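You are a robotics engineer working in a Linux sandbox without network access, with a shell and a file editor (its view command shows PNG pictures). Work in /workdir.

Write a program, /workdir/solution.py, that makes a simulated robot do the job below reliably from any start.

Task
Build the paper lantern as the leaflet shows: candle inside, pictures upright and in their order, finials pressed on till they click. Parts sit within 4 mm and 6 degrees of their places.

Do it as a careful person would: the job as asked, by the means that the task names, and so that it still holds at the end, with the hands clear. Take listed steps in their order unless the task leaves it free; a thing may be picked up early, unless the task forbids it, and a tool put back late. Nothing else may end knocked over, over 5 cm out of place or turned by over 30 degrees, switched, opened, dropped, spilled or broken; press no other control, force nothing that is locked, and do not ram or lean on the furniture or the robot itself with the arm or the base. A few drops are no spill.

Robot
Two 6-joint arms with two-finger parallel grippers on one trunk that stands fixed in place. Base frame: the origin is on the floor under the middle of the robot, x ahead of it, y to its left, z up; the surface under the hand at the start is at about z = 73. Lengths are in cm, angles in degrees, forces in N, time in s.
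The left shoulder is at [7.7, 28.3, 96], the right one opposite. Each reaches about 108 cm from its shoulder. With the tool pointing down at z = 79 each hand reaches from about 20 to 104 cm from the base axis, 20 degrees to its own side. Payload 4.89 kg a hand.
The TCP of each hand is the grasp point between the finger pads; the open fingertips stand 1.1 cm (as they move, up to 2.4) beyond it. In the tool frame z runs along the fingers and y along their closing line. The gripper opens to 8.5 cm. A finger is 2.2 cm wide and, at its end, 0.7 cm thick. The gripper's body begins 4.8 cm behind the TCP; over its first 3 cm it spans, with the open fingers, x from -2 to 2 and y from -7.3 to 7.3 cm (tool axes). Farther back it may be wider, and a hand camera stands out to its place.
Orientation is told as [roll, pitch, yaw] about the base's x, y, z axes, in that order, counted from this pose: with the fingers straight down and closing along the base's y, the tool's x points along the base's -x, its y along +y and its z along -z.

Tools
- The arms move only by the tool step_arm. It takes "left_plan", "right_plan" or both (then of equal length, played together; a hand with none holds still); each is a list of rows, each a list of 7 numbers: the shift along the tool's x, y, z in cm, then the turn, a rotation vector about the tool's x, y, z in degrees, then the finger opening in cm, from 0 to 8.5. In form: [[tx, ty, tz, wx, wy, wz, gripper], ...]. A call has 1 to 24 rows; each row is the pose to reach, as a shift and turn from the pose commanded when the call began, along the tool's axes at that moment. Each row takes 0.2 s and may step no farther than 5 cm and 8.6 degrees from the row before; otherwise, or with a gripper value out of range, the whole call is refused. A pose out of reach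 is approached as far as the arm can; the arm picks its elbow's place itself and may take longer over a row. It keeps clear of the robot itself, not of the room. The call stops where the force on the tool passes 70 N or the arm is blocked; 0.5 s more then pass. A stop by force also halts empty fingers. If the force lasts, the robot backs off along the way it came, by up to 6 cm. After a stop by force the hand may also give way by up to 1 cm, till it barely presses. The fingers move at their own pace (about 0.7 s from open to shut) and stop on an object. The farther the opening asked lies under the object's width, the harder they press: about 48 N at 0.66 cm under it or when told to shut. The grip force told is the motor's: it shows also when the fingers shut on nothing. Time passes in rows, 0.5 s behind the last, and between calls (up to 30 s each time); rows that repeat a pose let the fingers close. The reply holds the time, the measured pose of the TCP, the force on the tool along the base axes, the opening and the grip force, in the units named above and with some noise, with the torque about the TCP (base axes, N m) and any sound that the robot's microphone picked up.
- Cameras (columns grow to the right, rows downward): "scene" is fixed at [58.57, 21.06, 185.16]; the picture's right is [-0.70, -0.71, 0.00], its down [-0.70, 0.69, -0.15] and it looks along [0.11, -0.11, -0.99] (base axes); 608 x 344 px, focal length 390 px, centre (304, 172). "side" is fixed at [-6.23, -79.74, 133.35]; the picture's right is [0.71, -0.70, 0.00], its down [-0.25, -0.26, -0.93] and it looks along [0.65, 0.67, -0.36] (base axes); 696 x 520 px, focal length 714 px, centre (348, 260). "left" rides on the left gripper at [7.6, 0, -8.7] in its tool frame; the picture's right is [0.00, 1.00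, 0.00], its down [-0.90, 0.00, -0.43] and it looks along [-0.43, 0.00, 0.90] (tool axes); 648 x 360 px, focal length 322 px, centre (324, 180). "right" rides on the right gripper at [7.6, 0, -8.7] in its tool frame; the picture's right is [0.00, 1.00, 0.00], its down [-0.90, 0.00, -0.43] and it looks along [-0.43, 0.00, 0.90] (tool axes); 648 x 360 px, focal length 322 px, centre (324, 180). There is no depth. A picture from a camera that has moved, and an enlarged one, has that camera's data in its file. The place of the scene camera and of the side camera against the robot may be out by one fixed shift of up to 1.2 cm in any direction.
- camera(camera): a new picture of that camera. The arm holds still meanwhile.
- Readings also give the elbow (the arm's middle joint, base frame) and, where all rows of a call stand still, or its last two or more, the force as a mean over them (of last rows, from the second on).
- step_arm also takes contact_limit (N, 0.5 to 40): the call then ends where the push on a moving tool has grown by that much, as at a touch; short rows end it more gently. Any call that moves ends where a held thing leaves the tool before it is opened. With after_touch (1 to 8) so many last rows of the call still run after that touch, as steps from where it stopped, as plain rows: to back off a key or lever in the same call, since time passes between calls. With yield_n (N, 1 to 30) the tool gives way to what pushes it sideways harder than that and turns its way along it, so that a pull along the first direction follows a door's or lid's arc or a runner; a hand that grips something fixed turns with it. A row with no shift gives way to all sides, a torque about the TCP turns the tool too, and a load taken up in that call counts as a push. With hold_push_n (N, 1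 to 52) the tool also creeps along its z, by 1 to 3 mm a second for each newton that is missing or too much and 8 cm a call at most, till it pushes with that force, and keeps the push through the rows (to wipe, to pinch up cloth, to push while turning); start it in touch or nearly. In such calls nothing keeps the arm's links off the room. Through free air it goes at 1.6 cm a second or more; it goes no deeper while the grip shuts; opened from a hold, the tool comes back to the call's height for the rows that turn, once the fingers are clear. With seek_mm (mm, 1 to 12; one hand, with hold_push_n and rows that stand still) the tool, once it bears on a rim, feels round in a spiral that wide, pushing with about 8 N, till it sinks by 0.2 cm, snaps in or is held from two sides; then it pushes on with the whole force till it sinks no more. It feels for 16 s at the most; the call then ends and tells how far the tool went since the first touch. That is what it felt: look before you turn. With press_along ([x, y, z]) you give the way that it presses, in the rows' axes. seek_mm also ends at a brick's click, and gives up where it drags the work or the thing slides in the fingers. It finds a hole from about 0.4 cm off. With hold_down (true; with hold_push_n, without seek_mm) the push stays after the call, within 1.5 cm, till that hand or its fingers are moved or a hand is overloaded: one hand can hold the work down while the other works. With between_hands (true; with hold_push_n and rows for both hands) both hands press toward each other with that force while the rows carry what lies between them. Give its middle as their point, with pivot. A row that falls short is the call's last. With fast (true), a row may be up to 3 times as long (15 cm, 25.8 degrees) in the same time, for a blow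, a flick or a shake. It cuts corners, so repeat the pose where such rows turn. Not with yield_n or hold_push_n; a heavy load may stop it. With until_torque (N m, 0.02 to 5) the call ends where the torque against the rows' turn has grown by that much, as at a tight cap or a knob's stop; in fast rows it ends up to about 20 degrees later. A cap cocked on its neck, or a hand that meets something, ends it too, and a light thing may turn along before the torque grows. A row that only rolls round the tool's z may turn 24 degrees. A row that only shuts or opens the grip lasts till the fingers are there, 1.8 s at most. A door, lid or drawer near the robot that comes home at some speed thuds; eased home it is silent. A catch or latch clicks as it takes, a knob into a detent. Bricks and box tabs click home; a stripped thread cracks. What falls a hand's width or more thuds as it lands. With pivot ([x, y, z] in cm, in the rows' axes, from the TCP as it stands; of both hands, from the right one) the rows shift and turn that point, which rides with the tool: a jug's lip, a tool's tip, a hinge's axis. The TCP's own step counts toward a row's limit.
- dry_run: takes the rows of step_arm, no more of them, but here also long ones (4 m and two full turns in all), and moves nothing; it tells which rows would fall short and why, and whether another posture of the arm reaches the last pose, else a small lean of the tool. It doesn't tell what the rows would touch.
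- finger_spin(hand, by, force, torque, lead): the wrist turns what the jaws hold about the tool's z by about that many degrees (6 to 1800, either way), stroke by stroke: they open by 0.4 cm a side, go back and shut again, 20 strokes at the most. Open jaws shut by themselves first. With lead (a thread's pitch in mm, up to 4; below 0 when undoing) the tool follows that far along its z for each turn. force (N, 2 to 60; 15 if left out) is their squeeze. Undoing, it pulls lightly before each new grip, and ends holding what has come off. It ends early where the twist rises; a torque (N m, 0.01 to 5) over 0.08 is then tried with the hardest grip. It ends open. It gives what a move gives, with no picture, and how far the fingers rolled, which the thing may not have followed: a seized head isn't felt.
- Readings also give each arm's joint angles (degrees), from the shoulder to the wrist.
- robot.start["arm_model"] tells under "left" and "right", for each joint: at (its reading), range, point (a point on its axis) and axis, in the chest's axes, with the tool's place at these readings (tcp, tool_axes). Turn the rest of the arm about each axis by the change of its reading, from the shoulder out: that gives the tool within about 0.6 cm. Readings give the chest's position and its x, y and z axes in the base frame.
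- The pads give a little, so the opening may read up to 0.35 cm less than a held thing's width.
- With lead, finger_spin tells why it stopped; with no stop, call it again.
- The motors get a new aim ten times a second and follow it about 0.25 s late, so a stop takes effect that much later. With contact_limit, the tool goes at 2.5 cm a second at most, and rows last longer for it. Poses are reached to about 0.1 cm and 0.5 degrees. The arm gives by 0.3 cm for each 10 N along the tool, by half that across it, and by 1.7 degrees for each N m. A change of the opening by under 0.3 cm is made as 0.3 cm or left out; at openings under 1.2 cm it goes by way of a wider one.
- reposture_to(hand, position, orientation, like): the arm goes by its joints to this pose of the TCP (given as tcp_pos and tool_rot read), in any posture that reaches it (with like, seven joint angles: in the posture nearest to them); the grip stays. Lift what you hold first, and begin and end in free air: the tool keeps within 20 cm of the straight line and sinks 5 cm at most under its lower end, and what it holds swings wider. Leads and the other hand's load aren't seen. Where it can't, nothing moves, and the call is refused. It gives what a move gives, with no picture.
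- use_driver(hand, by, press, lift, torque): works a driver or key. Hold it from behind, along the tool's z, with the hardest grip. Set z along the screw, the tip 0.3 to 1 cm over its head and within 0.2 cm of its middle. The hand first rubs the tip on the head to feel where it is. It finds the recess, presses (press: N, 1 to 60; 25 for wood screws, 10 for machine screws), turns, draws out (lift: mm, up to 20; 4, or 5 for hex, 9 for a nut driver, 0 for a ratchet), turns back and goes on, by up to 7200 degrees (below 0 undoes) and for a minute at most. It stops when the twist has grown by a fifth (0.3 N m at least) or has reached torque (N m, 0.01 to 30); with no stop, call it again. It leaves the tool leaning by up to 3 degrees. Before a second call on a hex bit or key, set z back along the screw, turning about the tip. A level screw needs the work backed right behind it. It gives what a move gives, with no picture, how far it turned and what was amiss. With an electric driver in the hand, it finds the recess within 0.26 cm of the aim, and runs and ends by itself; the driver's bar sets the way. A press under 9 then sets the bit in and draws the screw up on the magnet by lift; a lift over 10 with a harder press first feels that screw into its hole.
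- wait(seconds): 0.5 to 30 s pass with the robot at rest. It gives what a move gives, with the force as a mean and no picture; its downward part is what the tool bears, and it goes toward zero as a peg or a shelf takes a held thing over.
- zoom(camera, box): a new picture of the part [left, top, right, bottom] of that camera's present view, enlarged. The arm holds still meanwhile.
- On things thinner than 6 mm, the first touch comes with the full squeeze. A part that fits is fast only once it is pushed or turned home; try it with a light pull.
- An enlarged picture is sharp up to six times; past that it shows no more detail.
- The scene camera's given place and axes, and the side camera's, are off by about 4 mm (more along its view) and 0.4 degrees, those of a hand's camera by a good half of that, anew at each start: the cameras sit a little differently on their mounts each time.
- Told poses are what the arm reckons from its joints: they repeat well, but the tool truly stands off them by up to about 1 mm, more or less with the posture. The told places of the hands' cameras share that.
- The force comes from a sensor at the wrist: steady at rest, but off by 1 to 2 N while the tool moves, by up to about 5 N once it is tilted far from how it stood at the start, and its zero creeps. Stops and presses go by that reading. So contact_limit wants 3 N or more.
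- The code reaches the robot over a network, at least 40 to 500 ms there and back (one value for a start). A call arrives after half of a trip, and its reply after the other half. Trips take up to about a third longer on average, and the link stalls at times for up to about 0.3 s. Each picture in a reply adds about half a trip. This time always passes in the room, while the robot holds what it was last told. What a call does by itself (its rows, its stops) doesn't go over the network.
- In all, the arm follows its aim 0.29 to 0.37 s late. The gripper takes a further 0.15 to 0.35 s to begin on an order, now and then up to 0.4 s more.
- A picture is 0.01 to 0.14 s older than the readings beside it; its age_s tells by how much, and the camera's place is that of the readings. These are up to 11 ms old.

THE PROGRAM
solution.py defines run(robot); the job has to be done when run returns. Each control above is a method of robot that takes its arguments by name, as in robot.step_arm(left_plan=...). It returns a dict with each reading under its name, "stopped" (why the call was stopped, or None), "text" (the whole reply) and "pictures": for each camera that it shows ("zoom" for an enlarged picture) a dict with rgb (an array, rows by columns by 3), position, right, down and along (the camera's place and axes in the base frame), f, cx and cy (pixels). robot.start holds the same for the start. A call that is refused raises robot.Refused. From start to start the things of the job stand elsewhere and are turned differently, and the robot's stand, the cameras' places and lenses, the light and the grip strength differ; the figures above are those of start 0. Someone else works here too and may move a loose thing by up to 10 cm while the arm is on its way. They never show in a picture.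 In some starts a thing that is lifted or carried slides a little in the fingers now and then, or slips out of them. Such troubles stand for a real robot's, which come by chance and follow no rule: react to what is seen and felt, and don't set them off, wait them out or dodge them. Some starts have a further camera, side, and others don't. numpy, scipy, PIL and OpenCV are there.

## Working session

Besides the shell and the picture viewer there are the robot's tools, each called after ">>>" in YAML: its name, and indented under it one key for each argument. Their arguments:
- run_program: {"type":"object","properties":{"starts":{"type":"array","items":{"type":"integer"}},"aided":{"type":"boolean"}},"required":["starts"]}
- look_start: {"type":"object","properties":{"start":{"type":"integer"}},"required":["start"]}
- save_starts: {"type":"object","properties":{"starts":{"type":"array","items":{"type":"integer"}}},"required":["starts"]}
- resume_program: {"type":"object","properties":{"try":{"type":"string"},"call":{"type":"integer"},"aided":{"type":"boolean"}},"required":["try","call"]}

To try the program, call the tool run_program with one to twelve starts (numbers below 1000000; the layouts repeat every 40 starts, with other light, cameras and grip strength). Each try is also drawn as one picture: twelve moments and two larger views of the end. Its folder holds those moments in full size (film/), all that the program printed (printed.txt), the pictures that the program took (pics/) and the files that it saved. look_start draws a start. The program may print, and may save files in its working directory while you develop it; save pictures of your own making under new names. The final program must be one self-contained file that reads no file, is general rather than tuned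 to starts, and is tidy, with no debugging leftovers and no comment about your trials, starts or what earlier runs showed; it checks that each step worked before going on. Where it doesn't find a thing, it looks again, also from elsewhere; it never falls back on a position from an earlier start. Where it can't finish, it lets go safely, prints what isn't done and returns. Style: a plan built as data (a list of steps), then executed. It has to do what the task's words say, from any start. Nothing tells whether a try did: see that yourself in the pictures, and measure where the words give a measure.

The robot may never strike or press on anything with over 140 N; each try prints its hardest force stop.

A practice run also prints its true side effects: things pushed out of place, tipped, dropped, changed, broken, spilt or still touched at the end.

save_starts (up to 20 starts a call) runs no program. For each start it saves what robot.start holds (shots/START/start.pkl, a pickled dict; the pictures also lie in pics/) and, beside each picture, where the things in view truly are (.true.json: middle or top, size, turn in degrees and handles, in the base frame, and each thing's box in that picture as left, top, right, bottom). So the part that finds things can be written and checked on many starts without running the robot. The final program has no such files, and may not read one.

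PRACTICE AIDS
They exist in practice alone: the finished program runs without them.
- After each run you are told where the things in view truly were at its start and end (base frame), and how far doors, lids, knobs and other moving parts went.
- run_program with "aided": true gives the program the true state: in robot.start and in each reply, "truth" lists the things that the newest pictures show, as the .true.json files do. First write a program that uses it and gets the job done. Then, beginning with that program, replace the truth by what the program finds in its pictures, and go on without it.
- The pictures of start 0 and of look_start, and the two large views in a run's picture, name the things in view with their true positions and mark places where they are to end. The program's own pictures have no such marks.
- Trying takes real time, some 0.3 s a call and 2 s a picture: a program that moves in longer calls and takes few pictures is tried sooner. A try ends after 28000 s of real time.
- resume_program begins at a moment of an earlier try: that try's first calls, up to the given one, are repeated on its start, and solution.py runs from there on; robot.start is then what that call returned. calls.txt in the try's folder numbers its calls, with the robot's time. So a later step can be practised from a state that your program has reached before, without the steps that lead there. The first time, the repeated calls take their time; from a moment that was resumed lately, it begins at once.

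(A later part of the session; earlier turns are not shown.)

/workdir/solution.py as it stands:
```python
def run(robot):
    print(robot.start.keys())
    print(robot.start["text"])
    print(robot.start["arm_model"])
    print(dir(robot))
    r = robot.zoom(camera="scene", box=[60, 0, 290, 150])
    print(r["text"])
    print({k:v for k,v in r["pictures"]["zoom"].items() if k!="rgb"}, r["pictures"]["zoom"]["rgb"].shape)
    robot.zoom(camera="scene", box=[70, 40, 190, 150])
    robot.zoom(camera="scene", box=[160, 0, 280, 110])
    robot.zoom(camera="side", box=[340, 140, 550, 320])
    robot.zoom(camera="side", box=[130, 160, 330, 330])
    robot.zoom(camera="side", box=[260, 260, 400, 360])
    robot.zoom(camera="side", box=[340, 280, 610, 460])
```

View /workdir/dev/m0.png

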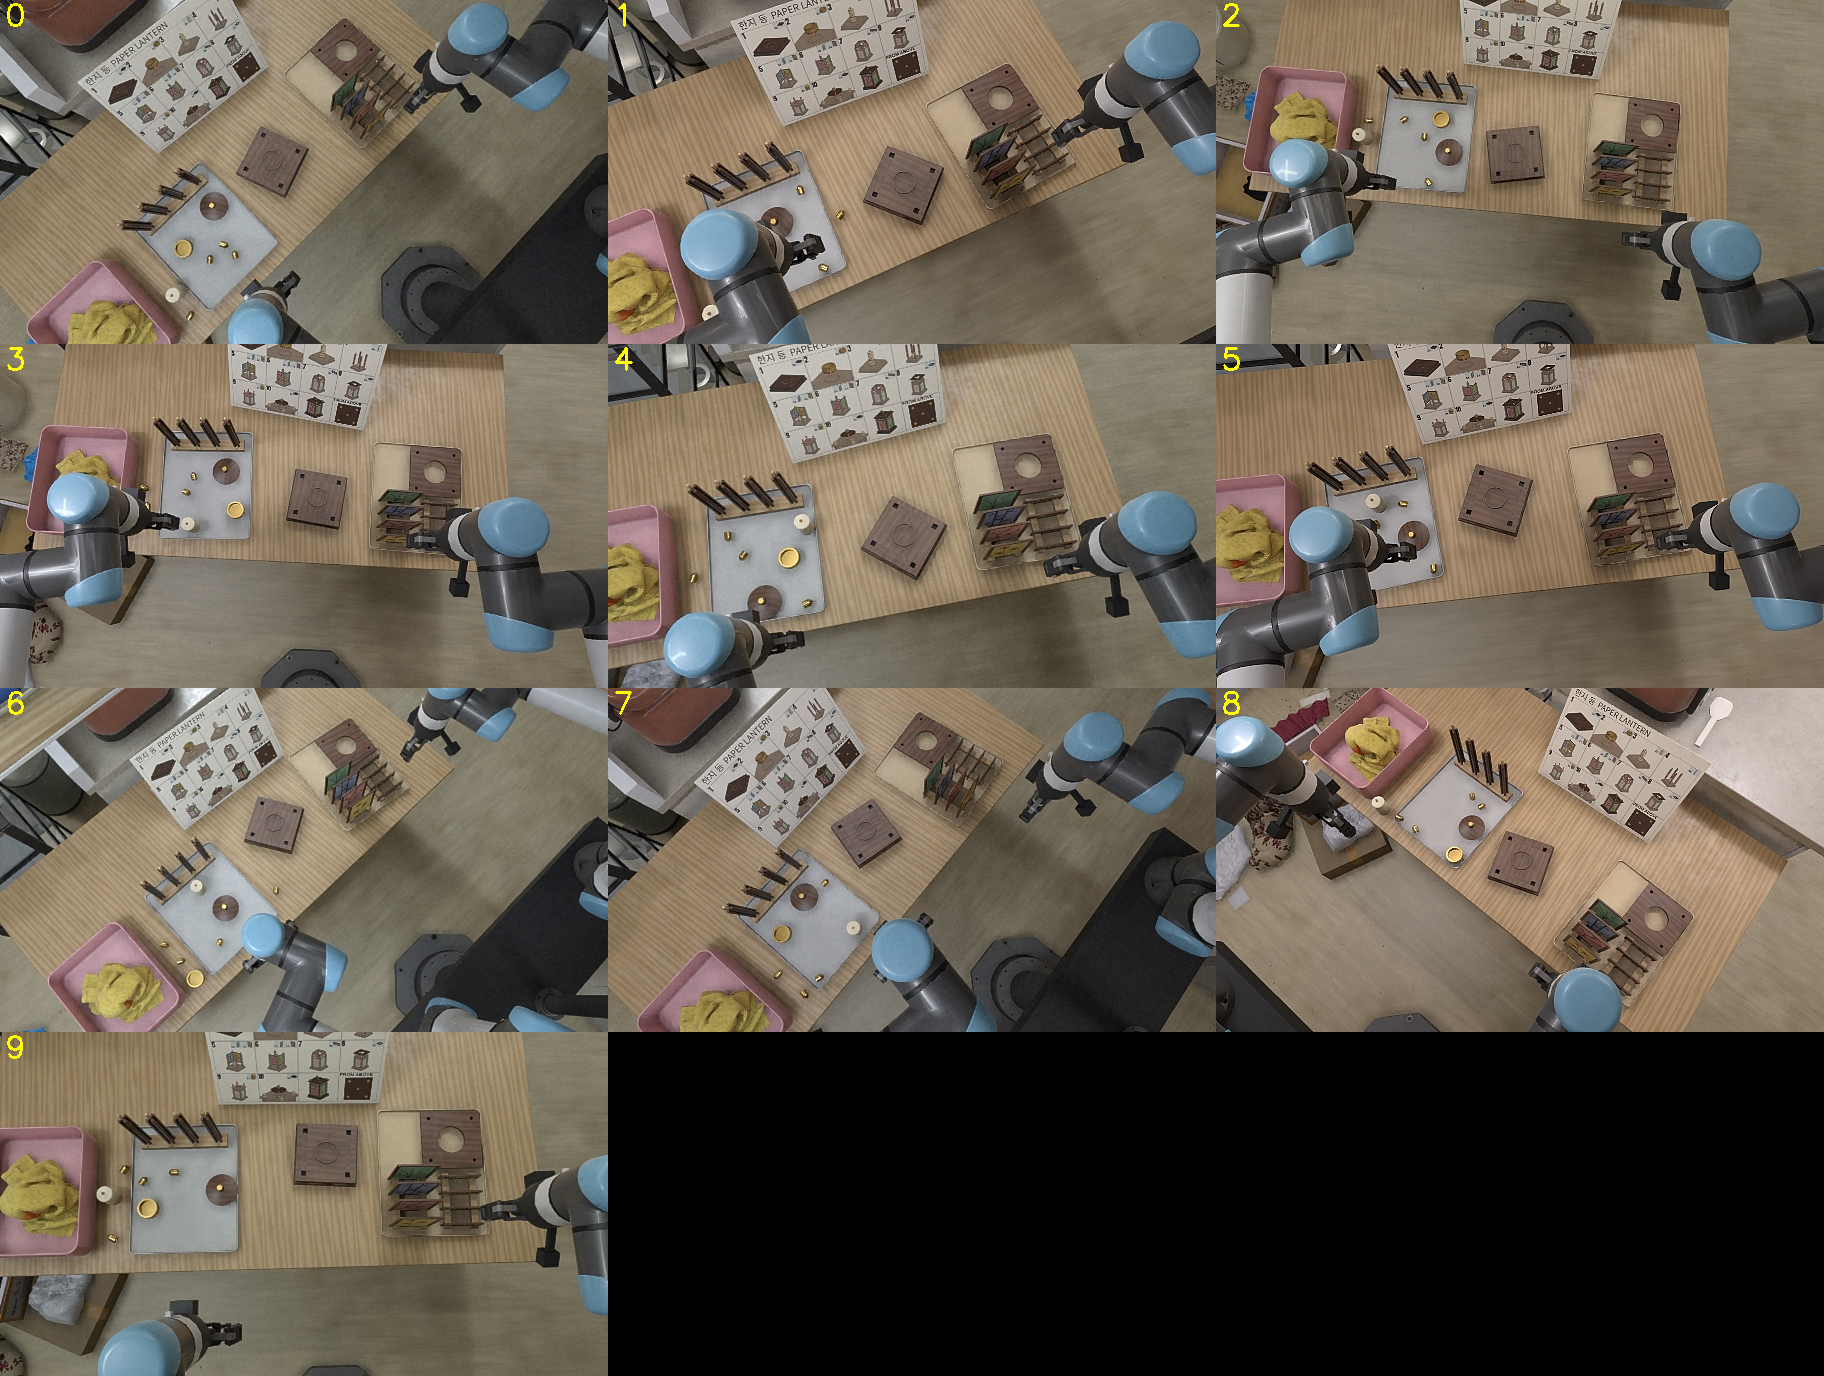

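```bash
cd /workdir; python3 - <<'EOF'
import cv2, numpy as np
ims=[cv2.imread(f'runs/003_start0/pics/00{i}_zoom.png') for i in range(1,8)]
for i in ims: print(i.shape)
EOF
```

```text
(344, 608, 3)
(344, 608, 3)
(344, 608, 3)
(520, 696, 3)
(520, 696, 3)
(520, 696, 3)
(520, 696, 3)
```

View /workdir/runs/003_start0/pics/001_zoom.png

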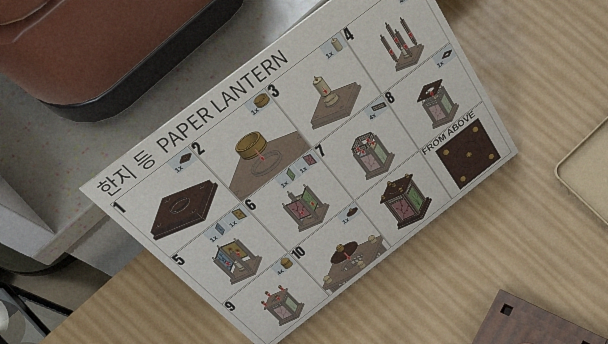

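View /workdir/runs/003_start0/pics/007_zoom.png

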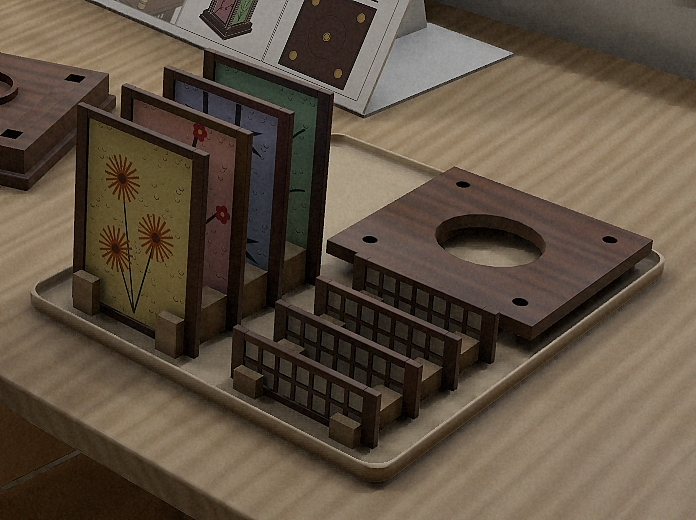

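View /workdir/runs/003_start0/pics/005_zoom.png

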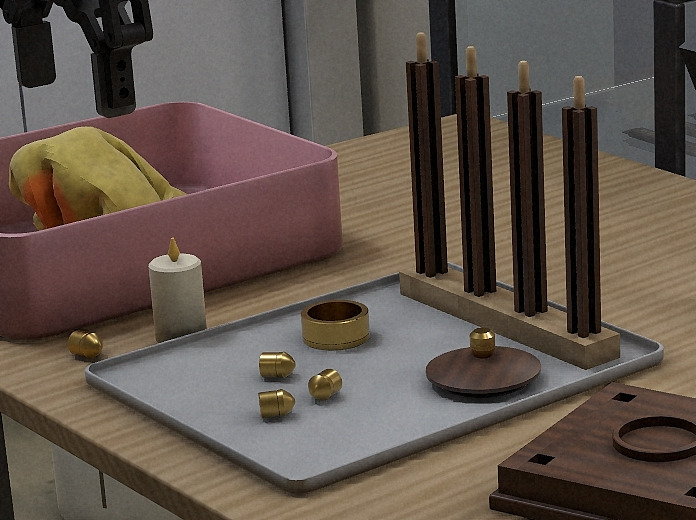

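View /workdir/runs/003_start0/film.png

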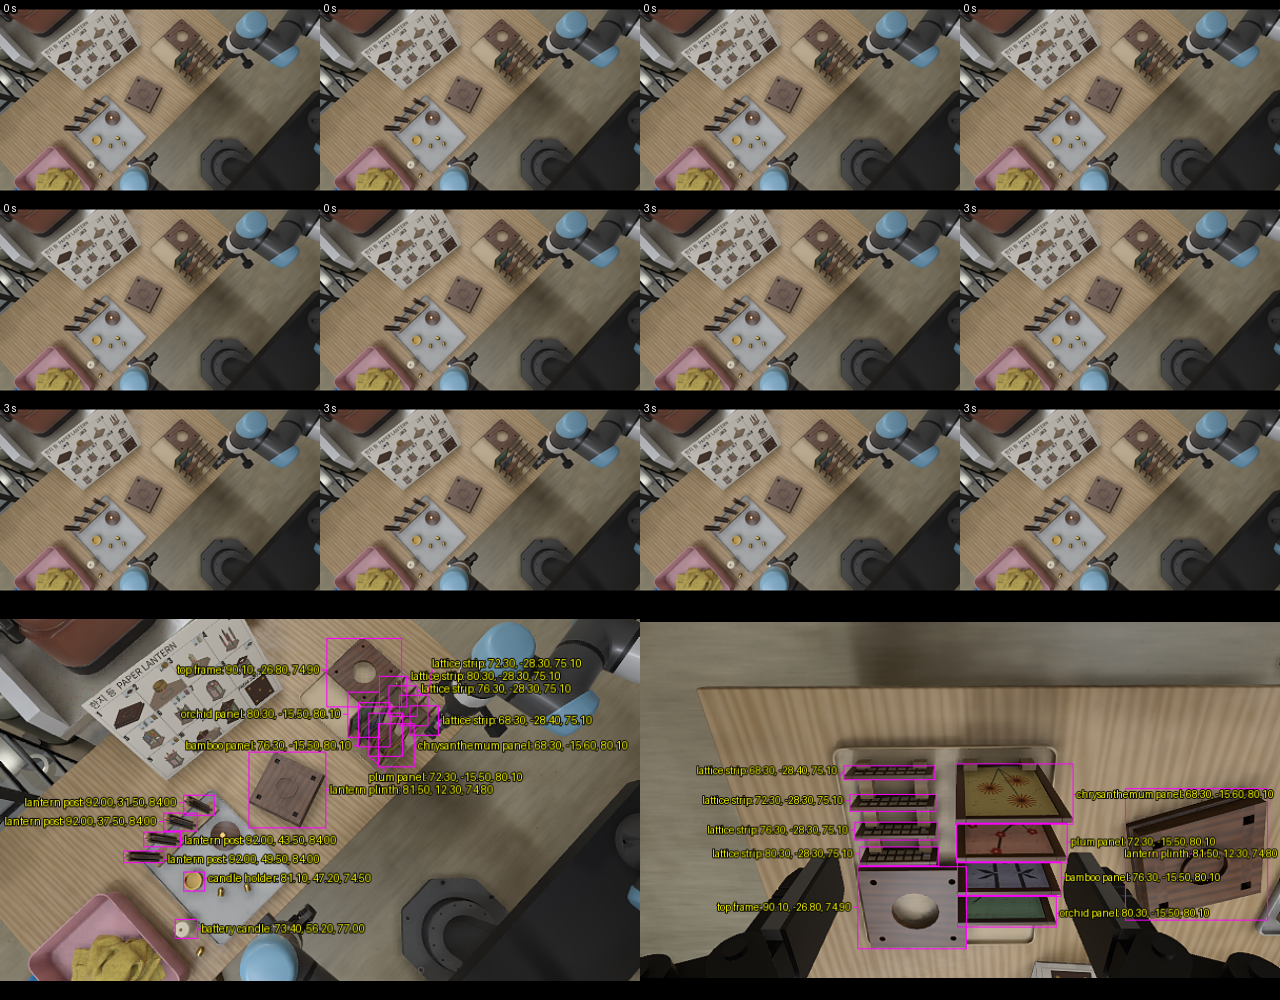

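```bash
cd /workdir; python3 - <<'EOF'
import json,glob
for i in range(40):
    T={}
    t=json.load(open(f'shots/{i}/pics/000_scene.true.json'))['things']
    def g(n): return [x for x in t if x['name']==n]
    def f(n): 
        return ' '.join(f"({x['centre'][0]:.1f},{x['centre'][1]:.1f},{x['centre'][2]:.1f}|{x['yaw']:.0f},{x['tilt']})" for x in g(n))
    names=set(x['name'] for x in t)
    print(i,'PL',f('lantern plinth'),'post',f('lantern post').split(' ')[0],f('lantern post').split(' ')[-1],'H',f('candle holder'),'C',f('battery candle'),'TF',f('top frame'))
    print('     ',' '.join(n[:4]+f(n+' panel') for n in ['chrysanthemum','plum','bamboo','orchid']), len(t))
print(names)
EOF
```

```text
0 PL (81.5,12.3,74.8|-71,0) post (92.0,49.5,84.0|-90,0) (92.0,31.5,84.0|-90,0) H (81.1,47.2,74.5|87,0) C (73.4,56.2,77.0|99,0) TF (90.1,-26.8,74.9|-90,0)
      chry(68.3,-15.6,80.1|-90,1) plum(72.3,-15.5,80.1|-90,1) bamb(76.3,-15.5,80.1|-90,1) orch(80.3,-15.5,80.1|-90,1) 16
1 PL (76.9,6.5,74.8|44,0) post (92.0,49.5,84.0|-90,0) (92.0,31.5,84.0|-90,0) H (68.0,47.0,74.5|-145,0) C (65.7,58.4,77.0|140,0) TF (88.1,-26.3,74.9|-85,0)
      chry(65.5,-16.9,80.1|-85,1) plum(69.4,-16.6,80.1|-85,1) bamb(73.4,-16.2,80.1|-85,1) orch(77.4,-15.8,80.1|-85,1) 16
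2 PL (76.4,18.5,74.8|-169,0) post (92.0,54.5,84.0|-90,0) (92.0,36.5,84.0|-90,0) H (84.8,41.4,74.5|-110,0) C (77.2,63.3,77.0|-153,0) TF (88.6,-21.3,74.9|-92,0)
      chry(67.4,-9.0,80.1|-92,1) plum(71.4,-9.2,80.1|-92,1) bamb(75.4,-9.3,80.1|-92,1) orch(79.4,-9.5,80.1|-92,1) 16
3 PL (78.2,3.0,74.8|-7,0) post (92.7,45.8,84.0|-88,0) (93.4,27.8,84.0|-88,0) H (73.4,26.8,74.5|-151,0) C (68.0,39.1,77.4|135,0) TF (87.9,-32.0,74.9|-92,0)
      chry(66.6,-19.9,80.1|-92,1) plum(70.6,-20.0,80.1|-92,1) bamb(74.6,-20.2,80.1|-92,1) orch(78.6,-20.3,80.1|-92,1) 16
4 PL (82.1,11.6,74.8|140,0) post (96.6,55.2,84.0|-91,0) (96.2,37.2,84.0|-91,0) H (81.9,40.2,74.5|0,0) C (89.0,35.3,77.4|-54,0) TF (94.6,-23.0,74.9|-91,0)
      chry(73.0,-11.4,80.1|-91,1) plum(77.0,-11.4,80.1|-91,1) bamb(81.0,-11.5,80.1|-91,1) orch(85.0,-11.5,80.1|-91,1) 16
5 PL (83.8,16.7,74.8|68,0) post (91.2,57.0,84.0|-84,0) (93.2,39.1,84.0|-84,0) H (79.0,56.9,74.5|-145,0) C (85.4,47.3,77.4|120,0) TF (88.9,-22.6,74.9|-86,0)
      chry(66.6,-12.6,80.1|-86,1) plum(70.6,-12.3,80.1|-86,1) bamb(74.6,-12.1,80.1|-86,1) orch(78.6,-11.8,80.1|-86,1) 16
6 PL (85.8,18.5,74.8|-58,0) post (92.0,59.5,84.0|-90,0) (92.0,41.5,84.0|-90,0) H (66.4,68.0,74.1|16,0) C (86.0,49.7,77.4|12,0) TF (89.7,-18.1,74.9|-98,0)
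      chry(69.7,-4.0,80.1|-98,1) plum(73.6,-4.5,80.1|-98,1) bamb(77.6,-5.0,80.1|-98,1) orch(81.6,-5.6,80.1|-98,1) 16
7 PL (83.8,0.8,74.8|75,0) post (92.0,39.5,84.0|-90,0) (92.0,21.5,84.0|-90,0) H (82.3,38.9,74.5|98,0) C (67.1,24.4,77.4|-146,0) TF (88.9,-34.7,74.9|-84,0)
      chry(66.2,-25.7,80.1|-84,1) plum(70.1,-25.3,80.1|-84,1) bamb(74.1,-24.8,80.1|-84,1) orch(78.1,-24.4,80.1|-84,1) 16
8 PL (87.5,3.4,74.8|19,0) post (102.0,39.5,84.0|-90,0) (102.0,21.5,84.0|-90,0) H (76.7,20.4,74.5|-105,0) C (74.3,48.4,77.0|128,0) TF (98.1,-37.4,74.9|-92,0)
      chry(76.9,-25.2,80.1|-92,1) plum(80.9,-25.3,80.1|-92,1) bamb(84.9,-25.5,80.1|-92,1) orch(88.9,-25.6,80.1|-92,1) 16
9 PL (87.6,4.4,74.8|86,0) post (92.0,49.5,84.0|-90,0) (92.0,31.5,84.0|-90,0) H (74.8,49.3,74.5|0,0) C (78.0,58.5,77.0|165,0) TF (90.4,-27.6,74.9|-91,0)
      chry(68.9,-15.8,80.1|-91,1) plum(72.9,-15.9,80.1|-91,1) bamb(76.9,-16.0,80.1|-91,1) orch(80.9,-16.0,80.1|-91,1) 16
10 PL (87.7,-11.8,74.8|-167,0) post (92.0,29.5,84.0|-90,0) (92.0,11.5,84.0|-90,0) H (75.5,12.8,74.5|176,0) C (70.8,38.9,77.0|-8,0) TF (89.5,-47.2,74.9|-92,0)
      chry(68.1,-35.3,80.1|-92,1) plum(72.1,-35.4,80.1|-92,1) bamb(76.1,-35.5,80.1|-92,1) orch(80.1,-35.6,80.1|-92,1) 16
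11 PL (90.1,10.3,74.8|2,0) post (91.2,43.8,84.0|-89,0) (91.5,25.8,84.0|-89,0) H (83.8,42.0,74.5|-1,0) C (74.9,38.0,77.4|138,0) TF (87.6,-36.2,74.9|-98,0)
      chry(67.8,-21.8,80.1|-98,1) plum(71.8,-22.4,80.1|-98,1) bamb(75.8,-23.0,80.1|-98,1) orch(79.7,-23.6,80.1|-98,1) 16
12 PL (78.7,-7.5,74.8|7,0) post (90.6,27.7,84.0|-86,0) (92.0,9.8,84.0|-86,0) H (84.5,37.6,74.1|-111,0) C (74.5,25.7,77.4|44,0) TF (87.8,-45.4,74.9|-88,0)
      chry(65.8,-34.6,80.1|-88,1) plum(69.8,-34.5,80.1|-88,1) bamb(73.8,-34.4,80.1|-88,1) orch(77.8,-34.3,80.1|-88,1) 16
13 PL (80.6,20.7,74.8|-60,0) post (97.0,59.5,84.0|-90,0) (97.0,41.5,84.0|-90,0) H (79.5,61.0,74.5|75,0) C (79.8,68.6,77.0|-59,0) TF (94.4,-16.1,74.9|-92,0)
      chry(73.1,-4.0,80.1|-92,1) plum(77.1,-4.1,80.1|-92,1) bamb(81.1,-4.3,80.1|-92,1) orch(85.1,-4.4,80.1|-92,1) 16
14 PL (89.3,4.1,74.8|-74,0) post (97.0,44.5,84.0|-90,0) (97.0,26.5,84.0|-90,0) H (76.8,52.6,74.1|-65,0) C (71.9,32.0,77.4|-92,0) TF (92.4,-38.3,74.9|-106,0)
      chry(74.7,-21.4,80.1|-106,1) plum(78.5,-22.5,80.1|-106,1) bamb(82.4,-23.6,80.1|-106,1) orch(86.2,-24.7,80.1|-106,1) 16
15 PL (80.7,9.3,74.8|125,0) post (92.0,49.5,84.0|-90,0) (92.0,31.5,84.0|-90,0) H (77.9,47.8,74.5|-14,0) C (79.3,58.7,77.0|-157,0) TF (87.5,-30.9,74.9|-99,0)
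      chry(67.9,-16.2,80.1|-99,1) plum(71.9,-16.8,80.1|-99,1) bamb(75.8,-17.5,80.1|-99,1) orch(79.8,-18.1,80.1|-99,1) 16
16 PL (85.7,3.1,74.8|33,0) post (93.4,43.9,84.0|-92,0) (92.8,25.9,84.0|-92,0) H (86.4,33.6,74.5|177,0) C (82.2,44.9,77.4|-1,0) TF (88.6,-34.0,74.9|-93,0)
      chry(67.6,-21.4,80.1|-93,1) plum(71.6,-21.6,80.1|-93,1) bamb(75.6,-21.8,80.1|-93,1) orch(79.6,-22.0,80.1|-93,1) 16
17 PL (90.4,11.4,74.8|-109,0) post (90.2,48.7,84.0|-85,0) (91.7,30.7,84.0|-85,0) H (83.3,46.3,74.5|178,0) C (66.5,48.8,77.4|15,0) TF (88.6,-25.2,74.9|-87,0)
      chry(66.3,-15.1,80.1|-87,1) plum(70.3,-14.8,80.1|-87,1) bamb(74.3,-14.6,80.1|-87,1) orch(78.3,-14.4,80.1|-87,1) 16
18 PL (91.1,10.6,74.8|-66,0) post (97.6,51.4,84.0|-90,0) (97.6,33.4,84.0|-90,0) H (74.5,40.8,74.5|87,0) C (75.2,49.6,77.4|-150,0) TF (95.2,-21.0,74.9|-85,0)
      chry(72.7,-11.4,80.1|-85,1) plum(76.7,-11.0,80.1|-85,1) bamb(80.6,-10.7,80.1|-85,1) orch(84.6,-10.4,80.1|-85,1) 16
19 PL (75.9,-0.4,74.8|-53,0) post (93.4,36.9,84.0|-96,0) (91.6,19.0,84.0|-96,0) H (71.1,40.4,74.5|169,0) C (74.5,26.2,77.4|3,0) TF (90.2,-35.4,74.9|-80,0)
      chry(67.0,-27.8,80.1|-80,1) plum(70.9,-27.1,80.1|-80,1) bamb(74.8,-26.5,80.1|-80,1) orch(78.8,-25.8,80.1|-80,1) 16
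20 PL (81.6,-4.0,74.8|-88,0) post (92.0,39.5,84.0|-90,0) (92.0,21.5,84.0|-90,0) H (73.8,48.2,74.1|97,0) C (85.6,48.0,77.0|-104,0) TF (87.4,-39.7,74.9|-92,0)
      chry(66.2,-27.4,80.1|-92,1) plum(70.2,-27.5,80.1|-92,1) bamb(74.2,-27.7,80.1|-92,1) orch(78.2,-27.9,80.1|-92,1) 16
21 PL (89.4,9.6,74.8|-162,0) post (92.0,49.5,84.0|-90,0) (92.0,31.5,84.0|-90,0) H (68.9,42.6,74.5|-91,0) C (65.0,58.7,77.0|13,0) TF (87.0,-27.7,74.9|-87,0)
      chry(64.8,-17.4,80.1|-87,1) plum(68.8,-17.2,80.1|-87,1) bamb(72.8,-17.0,80.1|-87,1) orch(76.8,-16.8,80.1|-87,1) 16
22 PL (75.7,-0.8,74.8|-2,0) post (93.8,39.6,84.0|-88,0) (94.6,21.6,84.0|-88,0) H (84.8,33.8,74.5|136,0) C (67.8,32.8,77.4|-74,0) TF (88.2,-36.4,74.9|-86,0)
      chry(65.9,-26.4,80.1|-86,1) plum(69.9,-26.2,80.1|-86,1) bamb(73.9,-25.9,80.1|-86,1) orch(77.9,-25.7,80.1|-86,1) 16
23 PL (76.7,-2.7,74.8|5,0) post (92.0,39.5,84.0|-90,0) (92.0,21.5,84.0|-90,0) H (86.0,20.4,74.5|-66,0) C (76.2,41.7,77.4|-67,0) TF (89.4,-36.1,74.9|-86,0)
      chry(67.1,-26.1,80.1|-86,1) plum(71.1,-25.9,80.1|-86,1) bamb(75.1,-25.6,80.1|-86,1) orch(79.1,-25.4,80.1|-86,1) 16
24 PL (80.3,4.0,74.8|-16,0) post (92.0,44.5,84.0|-90,0) (92.0,26.5,84.0|-90,0) H (84.2,27.7,74.5|12,0) C (67.3,31.3,77.4|116,0) TF (88.9,-34.1,74.9|-96,0)
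      chry(68.6,-20.4,80.1|-96,1) plum(72.5,-20.9,80.1|-96,1) bamb(76.5,-21.3,80.1|-96,1) orch(80.5,-21.7,80.1|-96,1) 16
25 PL (88.9,-9.8,74.8|137,0) post (97.0,34.5,84.0|-90,0) (97.0,16.5,84.0|-90,0) H (81.4,36.1,74.5|166,0) C (71.1,33.1,77.4|164,0) TF (92.9,-46.2,74.9|-99,0)
      chry(73.4,-31.4,80.1|-99,1) plum(77.3,-32.1,80.1|-99,1) bamb(81.3,-32.7,80.1|-99,1) orch(85.2,-33.4,80.1|-99,1) 16
26 PL (87.7,7.1,74.8|1,0) post (97.0,49.5,84.0|-90,0) (97.0,31.5,84.0|-90,0) H (86.9,43.7,74.5|25,0) C (91.5,51.0,77.4|-148,0) TF (92.6,-26.7,74.9|-87,0)
      chry(70.4,-16.5,80.1|-87,1) plum(74.3,-16.3,80.1|-87,1) bamb(78.3,-16.1,80.1|-87,1) orch(82.3,-15.9,80.1|-87,1) 16
27 PL (82.9,7.2,74.8|8,0) post (92.0,49.5,84.0|-90,0) (92.0,31.5,84.0|-90,0) H (83.0,47.7,74.5|120,0) C (85.5,58.8,77.0|-52,0) TF (89.2,-24.5,74.9|-82,0)
      chry(66.2,-16.2,80.1|-82,1) plum(70.2,-15.6,80.1|-82,1) bamb(74.1,-15.1,80.1|-82,1) orch(78.1,-14.5,80.1|-82,1) 16
28 PL (78.7,-4.7,74.8|2,0) post (90.5,39.6,84.0|-88,0) (91.0,21.6,84.0|-88,0) H (85.2,32.7,74.5|-62,0) C (66.5,48.5,77.0|83,0) TF (87.6,-39.3,74.9|-91,0)
      chry(66.2,-27.5,80.1|-91,1) plum(70.2,-27.6,80.1|-91,1) bamb(74.2,-27.7,80.1|-91,1) orch(78.2,-27.8,80.1|-91,1) 16
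29 PL (77.5,3.6,74.8|100,0) post (90.4,43.2,84.0|-91,0) (90.2,25.2,84.0|-91,0) H (79.2,42.5,74.5|156,0) C (67.8,53.2,77.0|-70,0) TF (87.9,-33.5,74.9|-92,0)
      chry(66.5,-21.6,80.1|-92,1) plum(70.5,-21.7,80.1|-92,1) bamb(74.5,-21.8,80.1|-92,1) orch(78.5,-21.9,80.1|-92,1) 16
30 PL (81.2,9.1,74.8|-43,0) post (97.0,44.5,84.0|-90,0) (97.0,26.5,84.0|-90,0) H (81.3,51.7,74.1|164,0) C (78.6,41.2,77.4|-59,0) TF (91.9,-35.2,74.9|-106,0)
      chry(74.1,-18.4,80.1|-106,1) plum(78.0,-19.5,80.1|-106,1) bamb(81.8,-20.6,80.1|-106,1) orch(85.7,-21.7,80.1|-106,1) 16
31 PL (82.9,14.1,74.8|-61,0) post (97.0,54.5,84.0|-90,0) (97.0,36.5,84.0|-90,0) H (86.7,62.8,74.1|-12,0) C (89.8,43.1,77.4|-135,0) TF (93.9,-22.9,74.9|-93,0)
      chry(72.8,-10.5,80.1|-93,1) plum(76.8,-10.7,80.1|-93,1) bamb(80.8,-10.9,80.1|-93,1) orch(84.8,-11.1,80.1|-93,1) 16
32 PL (85.1,4.8,74.8|-44,0) post (97.0,44.5,84.0|-90,0) (97.0,26.5,84.0|-90,0) H (75.4,53.7,74.1|-168,0) C (82.2,36.9,77.4|63,0) TF (92.2,-37.9,74.9|-101,0)
      chry(73.1,-22.6,80.1|-101,1) plum(77.1,-23.3,80.1|-101,1) bamb(81.0,-24.1,80.1|-101,1) orch(84.9,-24.9,80.1|-101,1) 16
33 PL (86.8,2.0,74.8|-161,0) post (96.9,43.5,84.0|-85,0) (98.6,25.6,84.0|-85,0) H (83.1,38.2,74.5|146,0) C (79.0,51.7,77.0|32,0) TF (94.2,-30.6,74.9|-86,0)
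      chry(71.8,-20.7,80.1|-86,1) plum(75.8,-20.4,80.1|-86,1) bamb(79.8,-20.1,80.1|-86,1) orch(83.8,-19.9,80.1|-86,1) 16
34 PL (80.6,-3.8,74.8|84,0) post (92.4,38.1,84.0|-85,0) (93.9,20.2,84.0|-85,0) H (66.4,47.6,74.1|-23,0) C (71.5,36.2,77.4|-54,0) TF (87.1,-35.9,74.9|-85,0)
      chry(64.5,-26.4,80.1|-85,1) plum(68.5,-26.1,80.1|-85,1) bamb(72.5,-25.7,80.1|-85,1) orch(76.4,-25.4,80.1|-85,1) 16
35 PL (83.3,3.7,74.8|45,0) post (96.9,45.6,84.0|-86,0) (98.3,27.6,84.0|-86,0) H (90.1,39.1,74.5|-20,0) C (74.2,39.2,77.4|-118,0) TF (95.0,-30.4,74.9|-86,0)
      chry(72.7,-20.4,80.1|-86,1) plum(76.7,-20.2,80.1|-86,1) bamb(80.7,-19.9,80.1|-86,1) orch(84.7,-19.6,80.1|-86,1) 16
36 PL (85.9,-1.7,74.8|71,0) post (101.1,39.4,84.0|-89,0) (101.4,21.4,84.0|-89,0) H (80.4,39.5,74.5|64,0) C (94.6,41.7,77.4|170,0) TF (98.1,-38.8,74.9|-95,0)
      chry(77.5,-25.5,80.1|-95,1) plum(81.5,-25.9,80.1|-95,1) bamb(85.5,-26.2,80.1|-95,1) orch(89.5,-26.6,80.1|-95,1) 16
37 PL (83.7,11.9,74.8|-92,0) post (90.9,51.3,84.0|-92,0) (90.3,33.3,84.0|-92,0) H (83.6,34.0,74.5|-172,0) C (66.9,52.3,77.4|9,0) TF (88.8,-30.2,74.9|-100,0)
      chry(69.5,-15.2,80.1|-100,1) plum(73.4,-15.9,80.1|-100,1) bamb(77.3,-16.6,80.1|-100,1) orch(81.3,-17.3,80.1|-100,1) 16
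38 PL (89.1,14.2,74.8|71,0) post (97.7,51.6,84.0|-96,0) (95.8,33.7,84.0|-96,0) H (80.0,62.8,74.1|-89,0) C (89.5,63.3,77.0|-14,0) TF (94.0,-22.1,74.9|-87,0)
      chry(71.8,-11.8,80.1|-87,1) plum(75.8,-11.6,80.1|-87,1) bamb(79.8,-11.4,80.1|-87,1) orch(83.8,-11.2,80.1|-87,1) 16
39 PL (88.7,10.1,74.8|-80,0) post (92.0,49.5,84.0|-90,0) (92.0,31.5,84.0|-90,0) H (85.4,37.2,74.5|87,0) C (66.0,46.6,77.4|105,0) TF (88.7,-25.7,74.9|-87,0)
      chry(66.4,-15.6,80.1|-87,1) plum(70.4,-15.3,80.1|-87,1) bamb(74.4,-15.1,80.1|-87,1) orch(78.4,-14.9,80.1|-87,1) 16
{'plum panel', 'orchid panel', 'battery candle', 'bamboo panel', 'lantern plinth', 'chrysanthemum panel', 'candle holder', 'top frame', 'lattice strip', 'lantern post'}
```

```bash
cd /workdir; cat > dev/base.py <<'EOF'
import numpy as np, cv2, math, time
from scipy.spatial.transform import Rotation as Rot

DOWN = np.diag([-1.0, 1.0, -1.0])
def rpy(r=0, p=0, y=0):
    return Rot.from_euler("xyz", [r, p, y], degrees=True).as_matrix() @ DOWN
def to_rpy(R):
    return Rot.from_matrix(R @ DOWN).as_euler("xyz", degrees=True)

class Arm:
    def __init__(s, robot, side):
        s.robot, s.side = robot, side
        s.take(robot.start)
        s.p, s.R = s.mp.copy(), s.mR.copy()
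        s.g = min(8.5, s.opening)
    def take(s, r):
        s.r = r
        s.mp = np.array(r[s.side + "_tcp_pos"], float)
        s.mR = rpy(*r[s.side + "_tool_rot"])
        s.opening = r[s.side + "_opening"]
        s.F = np.array(r[s.side + "_wrist_force"], float)
    def rows(s, p, R, g, step=4.5, ang=8.0, hold=0):
        d = s.R.T @ (p - s.p)
        w = Rot.from_matrix(s.R.T @ R).as_rotvec(degrees=True)
        n = max(1, int(math.ceil(max(np.linalg.norm(d) / step, np.linalg.norm(w) / ang))))
        return [list(d * k / n) + list(w * k / n) + [g] for k in list(range(1, n + 1)) + [n] * hold]
    def move(s, p=None, R=None, g=None, step=4.5, ang=8.0, hold=0, **kw):
        p = s.p if p is None else np.array(p, float)
        R = s.R if R is None else R
        g = s.g if g is None else g
        while True:
            rows = s.rows(p, R, g, step, ang, hold)
            part = rows[:24]
            r = s.robot.step_arm(**{s.side + "_plan": [[float(v) for v in x] for x in part]}, **kw)
            s.take(r); s.g = g
            if r["stopped"]:
                s.p, s.R = s.mp.copy(), s.mR.copy()
                print("STOP", r["stopped"])
                return r
            s.p = s.p + s.R @ np.array(part[-1][:3])
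            s.R = s.R @ Rot.from_rotvec(part[-1][3:6], degrees=True).as_matrix()
            if len(rows) <= 24:
                return r
EOF
cat dev/base.py > solution.py; cat >> solution.py <<'EOF'

def run(robot):
    L, Rr = Arm(robot, "left"), Arm(robot, "right")
    r = L.move([70, 40, 115])
    print(r["text"]); print(r.keys(), r["pictures"].keys())
    r = L.move([88, 14, 100], rpy(0, -35, 0))
    print(r["text"])
    robot.camera(camera="left")
    for bx in [[100,0,330,130],[320,0,550,130],[100,110,330,240],[320,110,550,240]]:
        robot.zoom(camera="left", box=bx)
EOF
```

```text
(no output)
```

>>> run_program:
  starts: [0]

```text
start 0: the program ran to its end; ended at 7 s after 7 calls; force stops 0; side effects: none; picture: runs/004_start0/film.png
truly, at the start (base frame, cm): lantern plinth middle [81.5, 12.3, 74.8], turned -71.0 degrees; lantern post middle [92.0, 49.5, 84.0], turned -90.0 degrees; lantern post middle [92.0, 43.5, 84.0], turned -90.0 degrees; lantern post middle [92.0, 37.5, 84.0], turned -90.0 degrees; lantern post middle [92.0, 31.5, 84.0], turned -90.0 degrees; plum panel middle [72.3, -15.5, 80.1], turned -90.0 degrees; lattice strip middle [80.3, -28.3, 75.1], turned -90.0 degrees; orchid panel middle [80.3, -15.5, 80.1], turned -90.0 degrees; lattice strip middle [76.3, -28.3, 75.1], turned -90.0 degrees; chrysanthemum panel middle [68.3, -15.6, 80.1], turned -90.0 degrees; lattice strip middle [72.3, -28.3, 75.1], turned -90.0 degrees; bamboo panel middle [76.3, -15.5, 80.1], turned -90.0 degrees; lattice strip middle [68.3, -28.4, 75.1], turned -90.0 degrees; candle holder middle [81.1, 47.2, 74.5], turned 87.0 degrees; battery candle middle [73.4, 56.2, 77.0], turned 99.0 degrees; top frame middle [90.1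, -26.8, 74.9], turned -90.0 degrees
truly, at the end (base frame, cm): lantern plinth middle [81.5, 12.3, 74.8], turned -71.0 degrees; lantern post middle [92.0, 49.5, 84.0], turned -90.0 degrees; lantern post middle [92.0, 43.5, 84.0], turned -90.0 degrees; lantern post middle [92.0, 37.5, 84.0], turned -90.0 degrees; lantern post middle [92.0, 31.5, 84.0], turned -90.0 degrees; plum panel middle [72.3, -15.5, 80.1], turned -90.0 degrees; lattice strip middle [80.3, -28.3, 75.1], turned -90.0 degrees; orchid panel middle [80.3, -15.5, 80.1], turned -90.0 degrees; lattice strip middle [76.3, -28.3, 75.1], turned -90.0 degrees; chrysanthemum panel middle [68.3, -15.6, 80.1], turned -90.0 degrees; lattice strip middle [72.3, -28.3, 75.1], turned -90.0 degrees; bamboo panel middle [76.3, -15.5, 80.1], turned -90.0 degrees; lattice strip middle [68.3, -28.4, 75.1], turned -90.0 degrees; candle holder middle [81.1, 47.2, 74.5], turned 87.0 degrees; battery candle middle [73.4, 56.2, 77.0], turned 99.0 degrees; top frame middle [90.1, -26.8, 74.9], turned -90.0 degrees
clock: 1.8
left_tcp_pos: [69.99, 39.96, 115.02]
left_tool_rot: [0.0, 0.0, 0.0]
left_wrist_force: [0.2, 0.1, 0.8]
left_torque: [-0.03, 0.03, 0.0]
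left_opening: 8.52
left_grip_force: 0.2
left_joint angles: [-10.3, 18.6, 0.0, 67.2, 85.7, 90.0, -10.3]
left_elbow: [19.39, 43.69, 136.31]
right_tcp_pos: [62.73, -20.4, 101.97]
right_tool_rot: [0.0, 0.0, 0.0]
right_wrist_force: [0.0, 0.2, -0.5]
right_torque: [-0.03, 0.01, 0.01]
right_opening: 8.52
right_grip_force: 0.2
right_joint angles: [8.1, 15.7, 0.0, 90.2, 105.9, 90.0, 8.1]
right_elbow: [17.33, -39.68, 136.89]
left joints allow a turn about the tool's z of: [160.0, -180.0]
chest position: [-0.0, -0.01, 96.0]
chest axes: [[1.0, -0.0001, 0.0001], [0.0001, 1.0, 0.0001], [-0.0001, -0.0001, 1.0]]
dict_keys(['stopped', 'text', 'clock', 'left_tcp_pos', 'left_tool_rot', 'left_wrist_force', 'left_torque', 'left_opening', 'left_grip_force', 'left_joint angles', 'left_elbow', 'right_tcp_pos', 'right_tool_rot', 'right_wrist_force', 'right_torque', 'right_opening', 'right_grip_force', 'right_joint angles', 'right_elbow', "left joints allow a turn about the tool's z of", 'chest position', 'chest axes', 'pictures']) dict_keys([])
clock: 4.5
left_tcp_pos: [88.0, 14.03, 99.99]
left_tool_rot: [-0.1, -34.8, -0.1]
left_wrist_force: [-1.0, -1.3, 0.1]
left_torque: [0.15, -0.08, 0.15]
left_opening: 8.52
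left_grip_force: 0.1
left_joint angles: [11.8, 40.5, 0.0, 70.6, 145.4, 96.6, 9.7]
left_elbow: [32.91, 35.71, 128.29]
right_tcp_pos: [62.74, -20.4, 101.97]
right_tool_rot: [0.0, 0.0, 0.0]
right_wrist_force: [0.3, -0.4, 0.1]
right_torque: [0.05, 0.04, 0.01]
right_opening: 8.52
right_grip_force: 0.1
right_joint angles: [8.1, 15.7, 0.0, 90.2, 105.9, 90.0, 8.1]
right_elbow: [17.33, -39.68, 136.89]
left joints allow a turn about the tool's z of: [180.0, -160.0]
chest position: [-0.0, -0.0, 96.0]
chest axes: [[1.0, -0.0002, 0.0], [0.0002, 1.0, -0.0001], [0.0, 0.0001, 1.0]]
```

```bash
cd /workdir; ls runs/004_start0/pics; cat > dev/mont.py <<'EOF'
import sys, cv2, numpy as np
out=sys.argv[1]; cols=int(sys.argv[2]); fs=sys.argv[3:]
ims=[cv2.imread(f) for f in fs]
h=max(i.shape[0] for i in ims); w=max(i.shape[1] for i in ims)
T=[]
for f,i in zip(fs,ims):
    t=np.zeros((h,w,3),np.uint8); t[:i.shape[0],:i.shape[1]]=i
    cv2.putText(t,f.split('/')[-1][:-4],(3,12),0,0.45,(0,255,255),1); T.append(t)
while len(T)%cols: T.append(np.zeros((h,w,3),np.uint8))
cv2.imwrite(out,np.vstack([np.hstack(T[k:k+cols]) for k in range(0,len(T),cols)]))
EOF
python3 dev/mont.py dev/a.png 2 runs/004_start0/pics/00[1-9]*.png
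```

```text
000_left.json
000_left.png
000_right.json
000_right.png
000_scene.json
000_scene.png
000_side.json
000_side.png
003_left.json
003_left.png
004_zoom.json
004_zoom.png
006_zoom.json
006_zoom.png
007_zoom.json
007_zoom.png
008_zoom.json
008_zoom.png
```

View /workdir/dev/a.png

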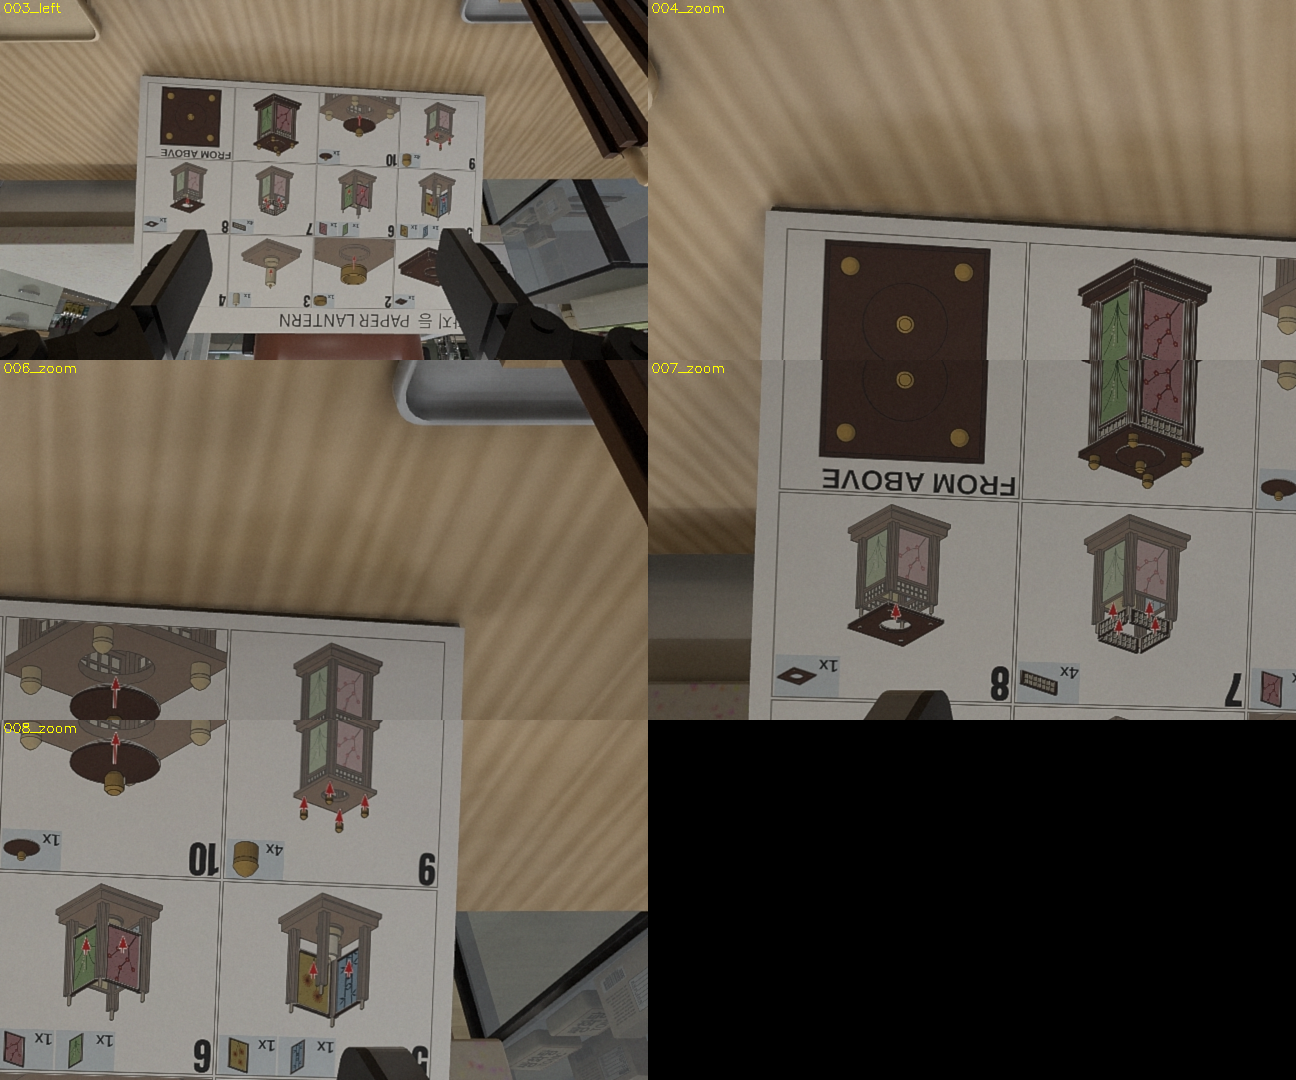

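```bash
cd /workdir; cat dev/base.py > solution.py; cat >> solution.py <<'EOF'

def proj(c, P):
    d = np.array(P, float) - c["position"]
    z = d @ c["along"]
    return np.array([c["cx"] + c["f"] * (d @ c["right"]) / z, c["cy"] + c["f"] * (d @ c["down"]) / z])
def zoomat(robot, cam, u, v, k):
    w, h = 648 / k / 2, 360 / k / 2
    u = min(max(u, w), 648 - w); v = min(max(v, h), 360 - h)
    return robot.zoom(camera=cam, box=[u - w, v - h, u + w, v + h])

def run(robot):
    L, Rr = Arm(robot, "left"), Arm(robot, "right")
    r = L.move([70, 40, 115])
    r = L.move([88, 14, 104], rpy(0, -45, 0))
    robot.camera(camera="left")
    for (u,v) in [(230,190),(390,190),(230,120),(390,120),(230,50),(390,50)]:
        zoomat(robot,"left",u,v,3.6)
    L.move([80, 14, 104], rpy(0, 0, 0))
    L.move([84, 12.3, 88], rpy(0, 25.5, 0))
    c=robot.camera(camera="left")["pictures"]["left"]
    zoomat(robot,"left",*proj(c,[81.5,12.3,76]),1.6)
    zoomat(robot,"left",*proj(c,[81.5-6.8,12.3+3.3,76]),6)
    L.move([80, 14, 104], rpy(0, 0, 0))
    L.move([97, 34.5, 104], rpy(0, 25.5, 0))
    c=robot.camera(camera="left")["pictures"]["left"]
    zoomat(robot,"left",*proj(c,[92,34.5,92]),3)
    L.move([80, 38, 104], rpy(0, 0, 0))
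    L.move([75, 38, 86], rpy(0, 0, 0))
    c=robot.camera(camera="left")["pictures"]["left"]
    zoomat(robot,"left",324,160,3)
    L.move([65, 38, 104], rpy(0, 0, 0))
    L.move([65, 38, 80], rpy(0, -30, 0))
    c=robot.camera(camera="left")["pictures"]["left"]
    zoomat(robot,"left",324,160,3)
EOF
```

```text
(no output)
```

>>> run_program:
  starts: [0]

```text
start 0: the program ran to its end; ended at 29 s after 26 calls; force stops 0; side effects: hl tray1 is still touched; picture: runs/005_start0/film.png
truly, at the start (base frame, cm): lantern plinth middle [81.5, 12.3, 74.8], turned -71.0 degrees; lantern post middle [92.0, 49.5, 84.0], turned -90.0 degrees; lantern post middle [92.0, 43.5, 84.0], turned -90.0 degrees; lantern post middle [92.0, 37.5, 84.0], turned -90.0 degrees; lantern post middle [92.0, 31.5, 84.0], turned -90.0 degrees; plum panel middle [72.3, -15.5, 80.1], turned -90.0 degrees; lattice strip middle [80.3, -28.3, 75.1], turned -90.0 degrees; orchid panel middle [80.3, -15.5, 80.1], turned -90.0 degrees; lattice strip middle [76.3, -28.3, 75.1], turned -90.0 degrees; chrysanthemum panel middle [68.3, -15.6, 80.1], turned -90.0 degrees; lattice strip middle [72.3, -28.3, 75.1], turned -90.0 degrees; bamboo panel middle [76.3, -15.5, 80.1], turned -90.0 degrees; lattice strip middle [68.3, -28.4, 75.1], turned -90.0 degrees; candle holder middle [81.1, 47.2, 74.5], turned 87.0 degrees; battery candle middle [73.4, 56.2, 77.0], turned 99.0 degrees; top frame middle [90.1, -26.8, 74.9], turned -90.0 degrees
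truly, at the end (base frame, cm): lantern plinth middle [81.5, 12.3, 74.8], turned -71.0 degrees; lantern post middle [92.0, 49.5, 84.0], turned -90.0 degrees; lantern post middle [92.0, 43.5, 84.0], turned -90.0 degrees; lantern post middle [92.0, 37.5, 84.0], turned -90.0 degrees; lantern post middle [92.0, 31.5, 84.0], turned -90.0 degrees; plum panel middle [72.3, -15.5, 80.1], turned -90.0 degrees; lattice strip middle [80.3, -28.3, 75.1], turned -90.0 degrees; orchid panel middle [80.3, -15.5, 80.1], turned -90.0 degrees; lattice strip middle [76.3, -28.3, 75.1], turned -90.0 degrees; chrysanthemum panel middle [68.3, -15.6, 80.1], turned -90.0 degrees; lattice strip middle [72.3, -28.3, 75.1], turned -90.0 degrees; bamboo panel middle [76.3, -15.5, 80.1], turned -90.0 degrees; lattice strip middle [68.3, -28.4, 75.1], turned -90.0 degrees; candle holder middle [81.1, 47.2, 74.5], turned 87.0 degrees; battery candle middle [73.4, 56.2, 77.0], turned 99.0 degrees; top frame middle [90.1, -26.8, 74.9], turned -90.0 degrees
```

```bash
cd /workdir; ls runs/005_start0/pics/*.png; python3 - <<'EOF'
import cv2,glob,numpy as np
fs=sorted(glob.glob('runs/005_start0/pics/*.png'))[4:]
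ims=[cv2.rotate(cv2.imread(f),cv2.ROTATE_180) for f in fs[1:7]]
M=np.vstack([np.hstack([ims[1],ims[0]]),np.hstack([ims[3],ims[2]]),np.hstack([ims[5],ims[4]])])
cv2.imwrite('dev/a.png',np.clip(M*1.5,0,255).astype(np.uint8))
import os
os.system('python3 dev/mont.py dev/b.png 3 '+' '.join(fs[7:]))
EOF
```

```text
runs/005_start0/pics/000_left.png
runs/005_start0/pics/000_right.png
runs/005_start0/pics/000_scene.png
runs/005_start0/pics/000_side.png
runs/005_start0/pics/003_left.png
runs/005_start0/pics/004_zoom.png
runs/005_start0/pics/006_zoom.png
runs/005_start0/pics/007_zoom.png
runs/005_start0/pics/008_zoom.png
runs/005_start0/pics/009_zoom.png
runs/005_start0/pics/010_zoom.png
runs/005_start0/pics/014_left.png
runs/005_start0/pics/015_zoom.png
runs/005_start0/pics/016_zoom.png
runs/005_start0/pics/020_left.png
runs/005_start0/pics/021_zoom.png
runs/005_start0/pics/025_left.png
runs/005_start0/pics/026_zoom.png
runs/005_start0/pics/029_left.png
runs/005_start0/pics/031_zoom.png
```

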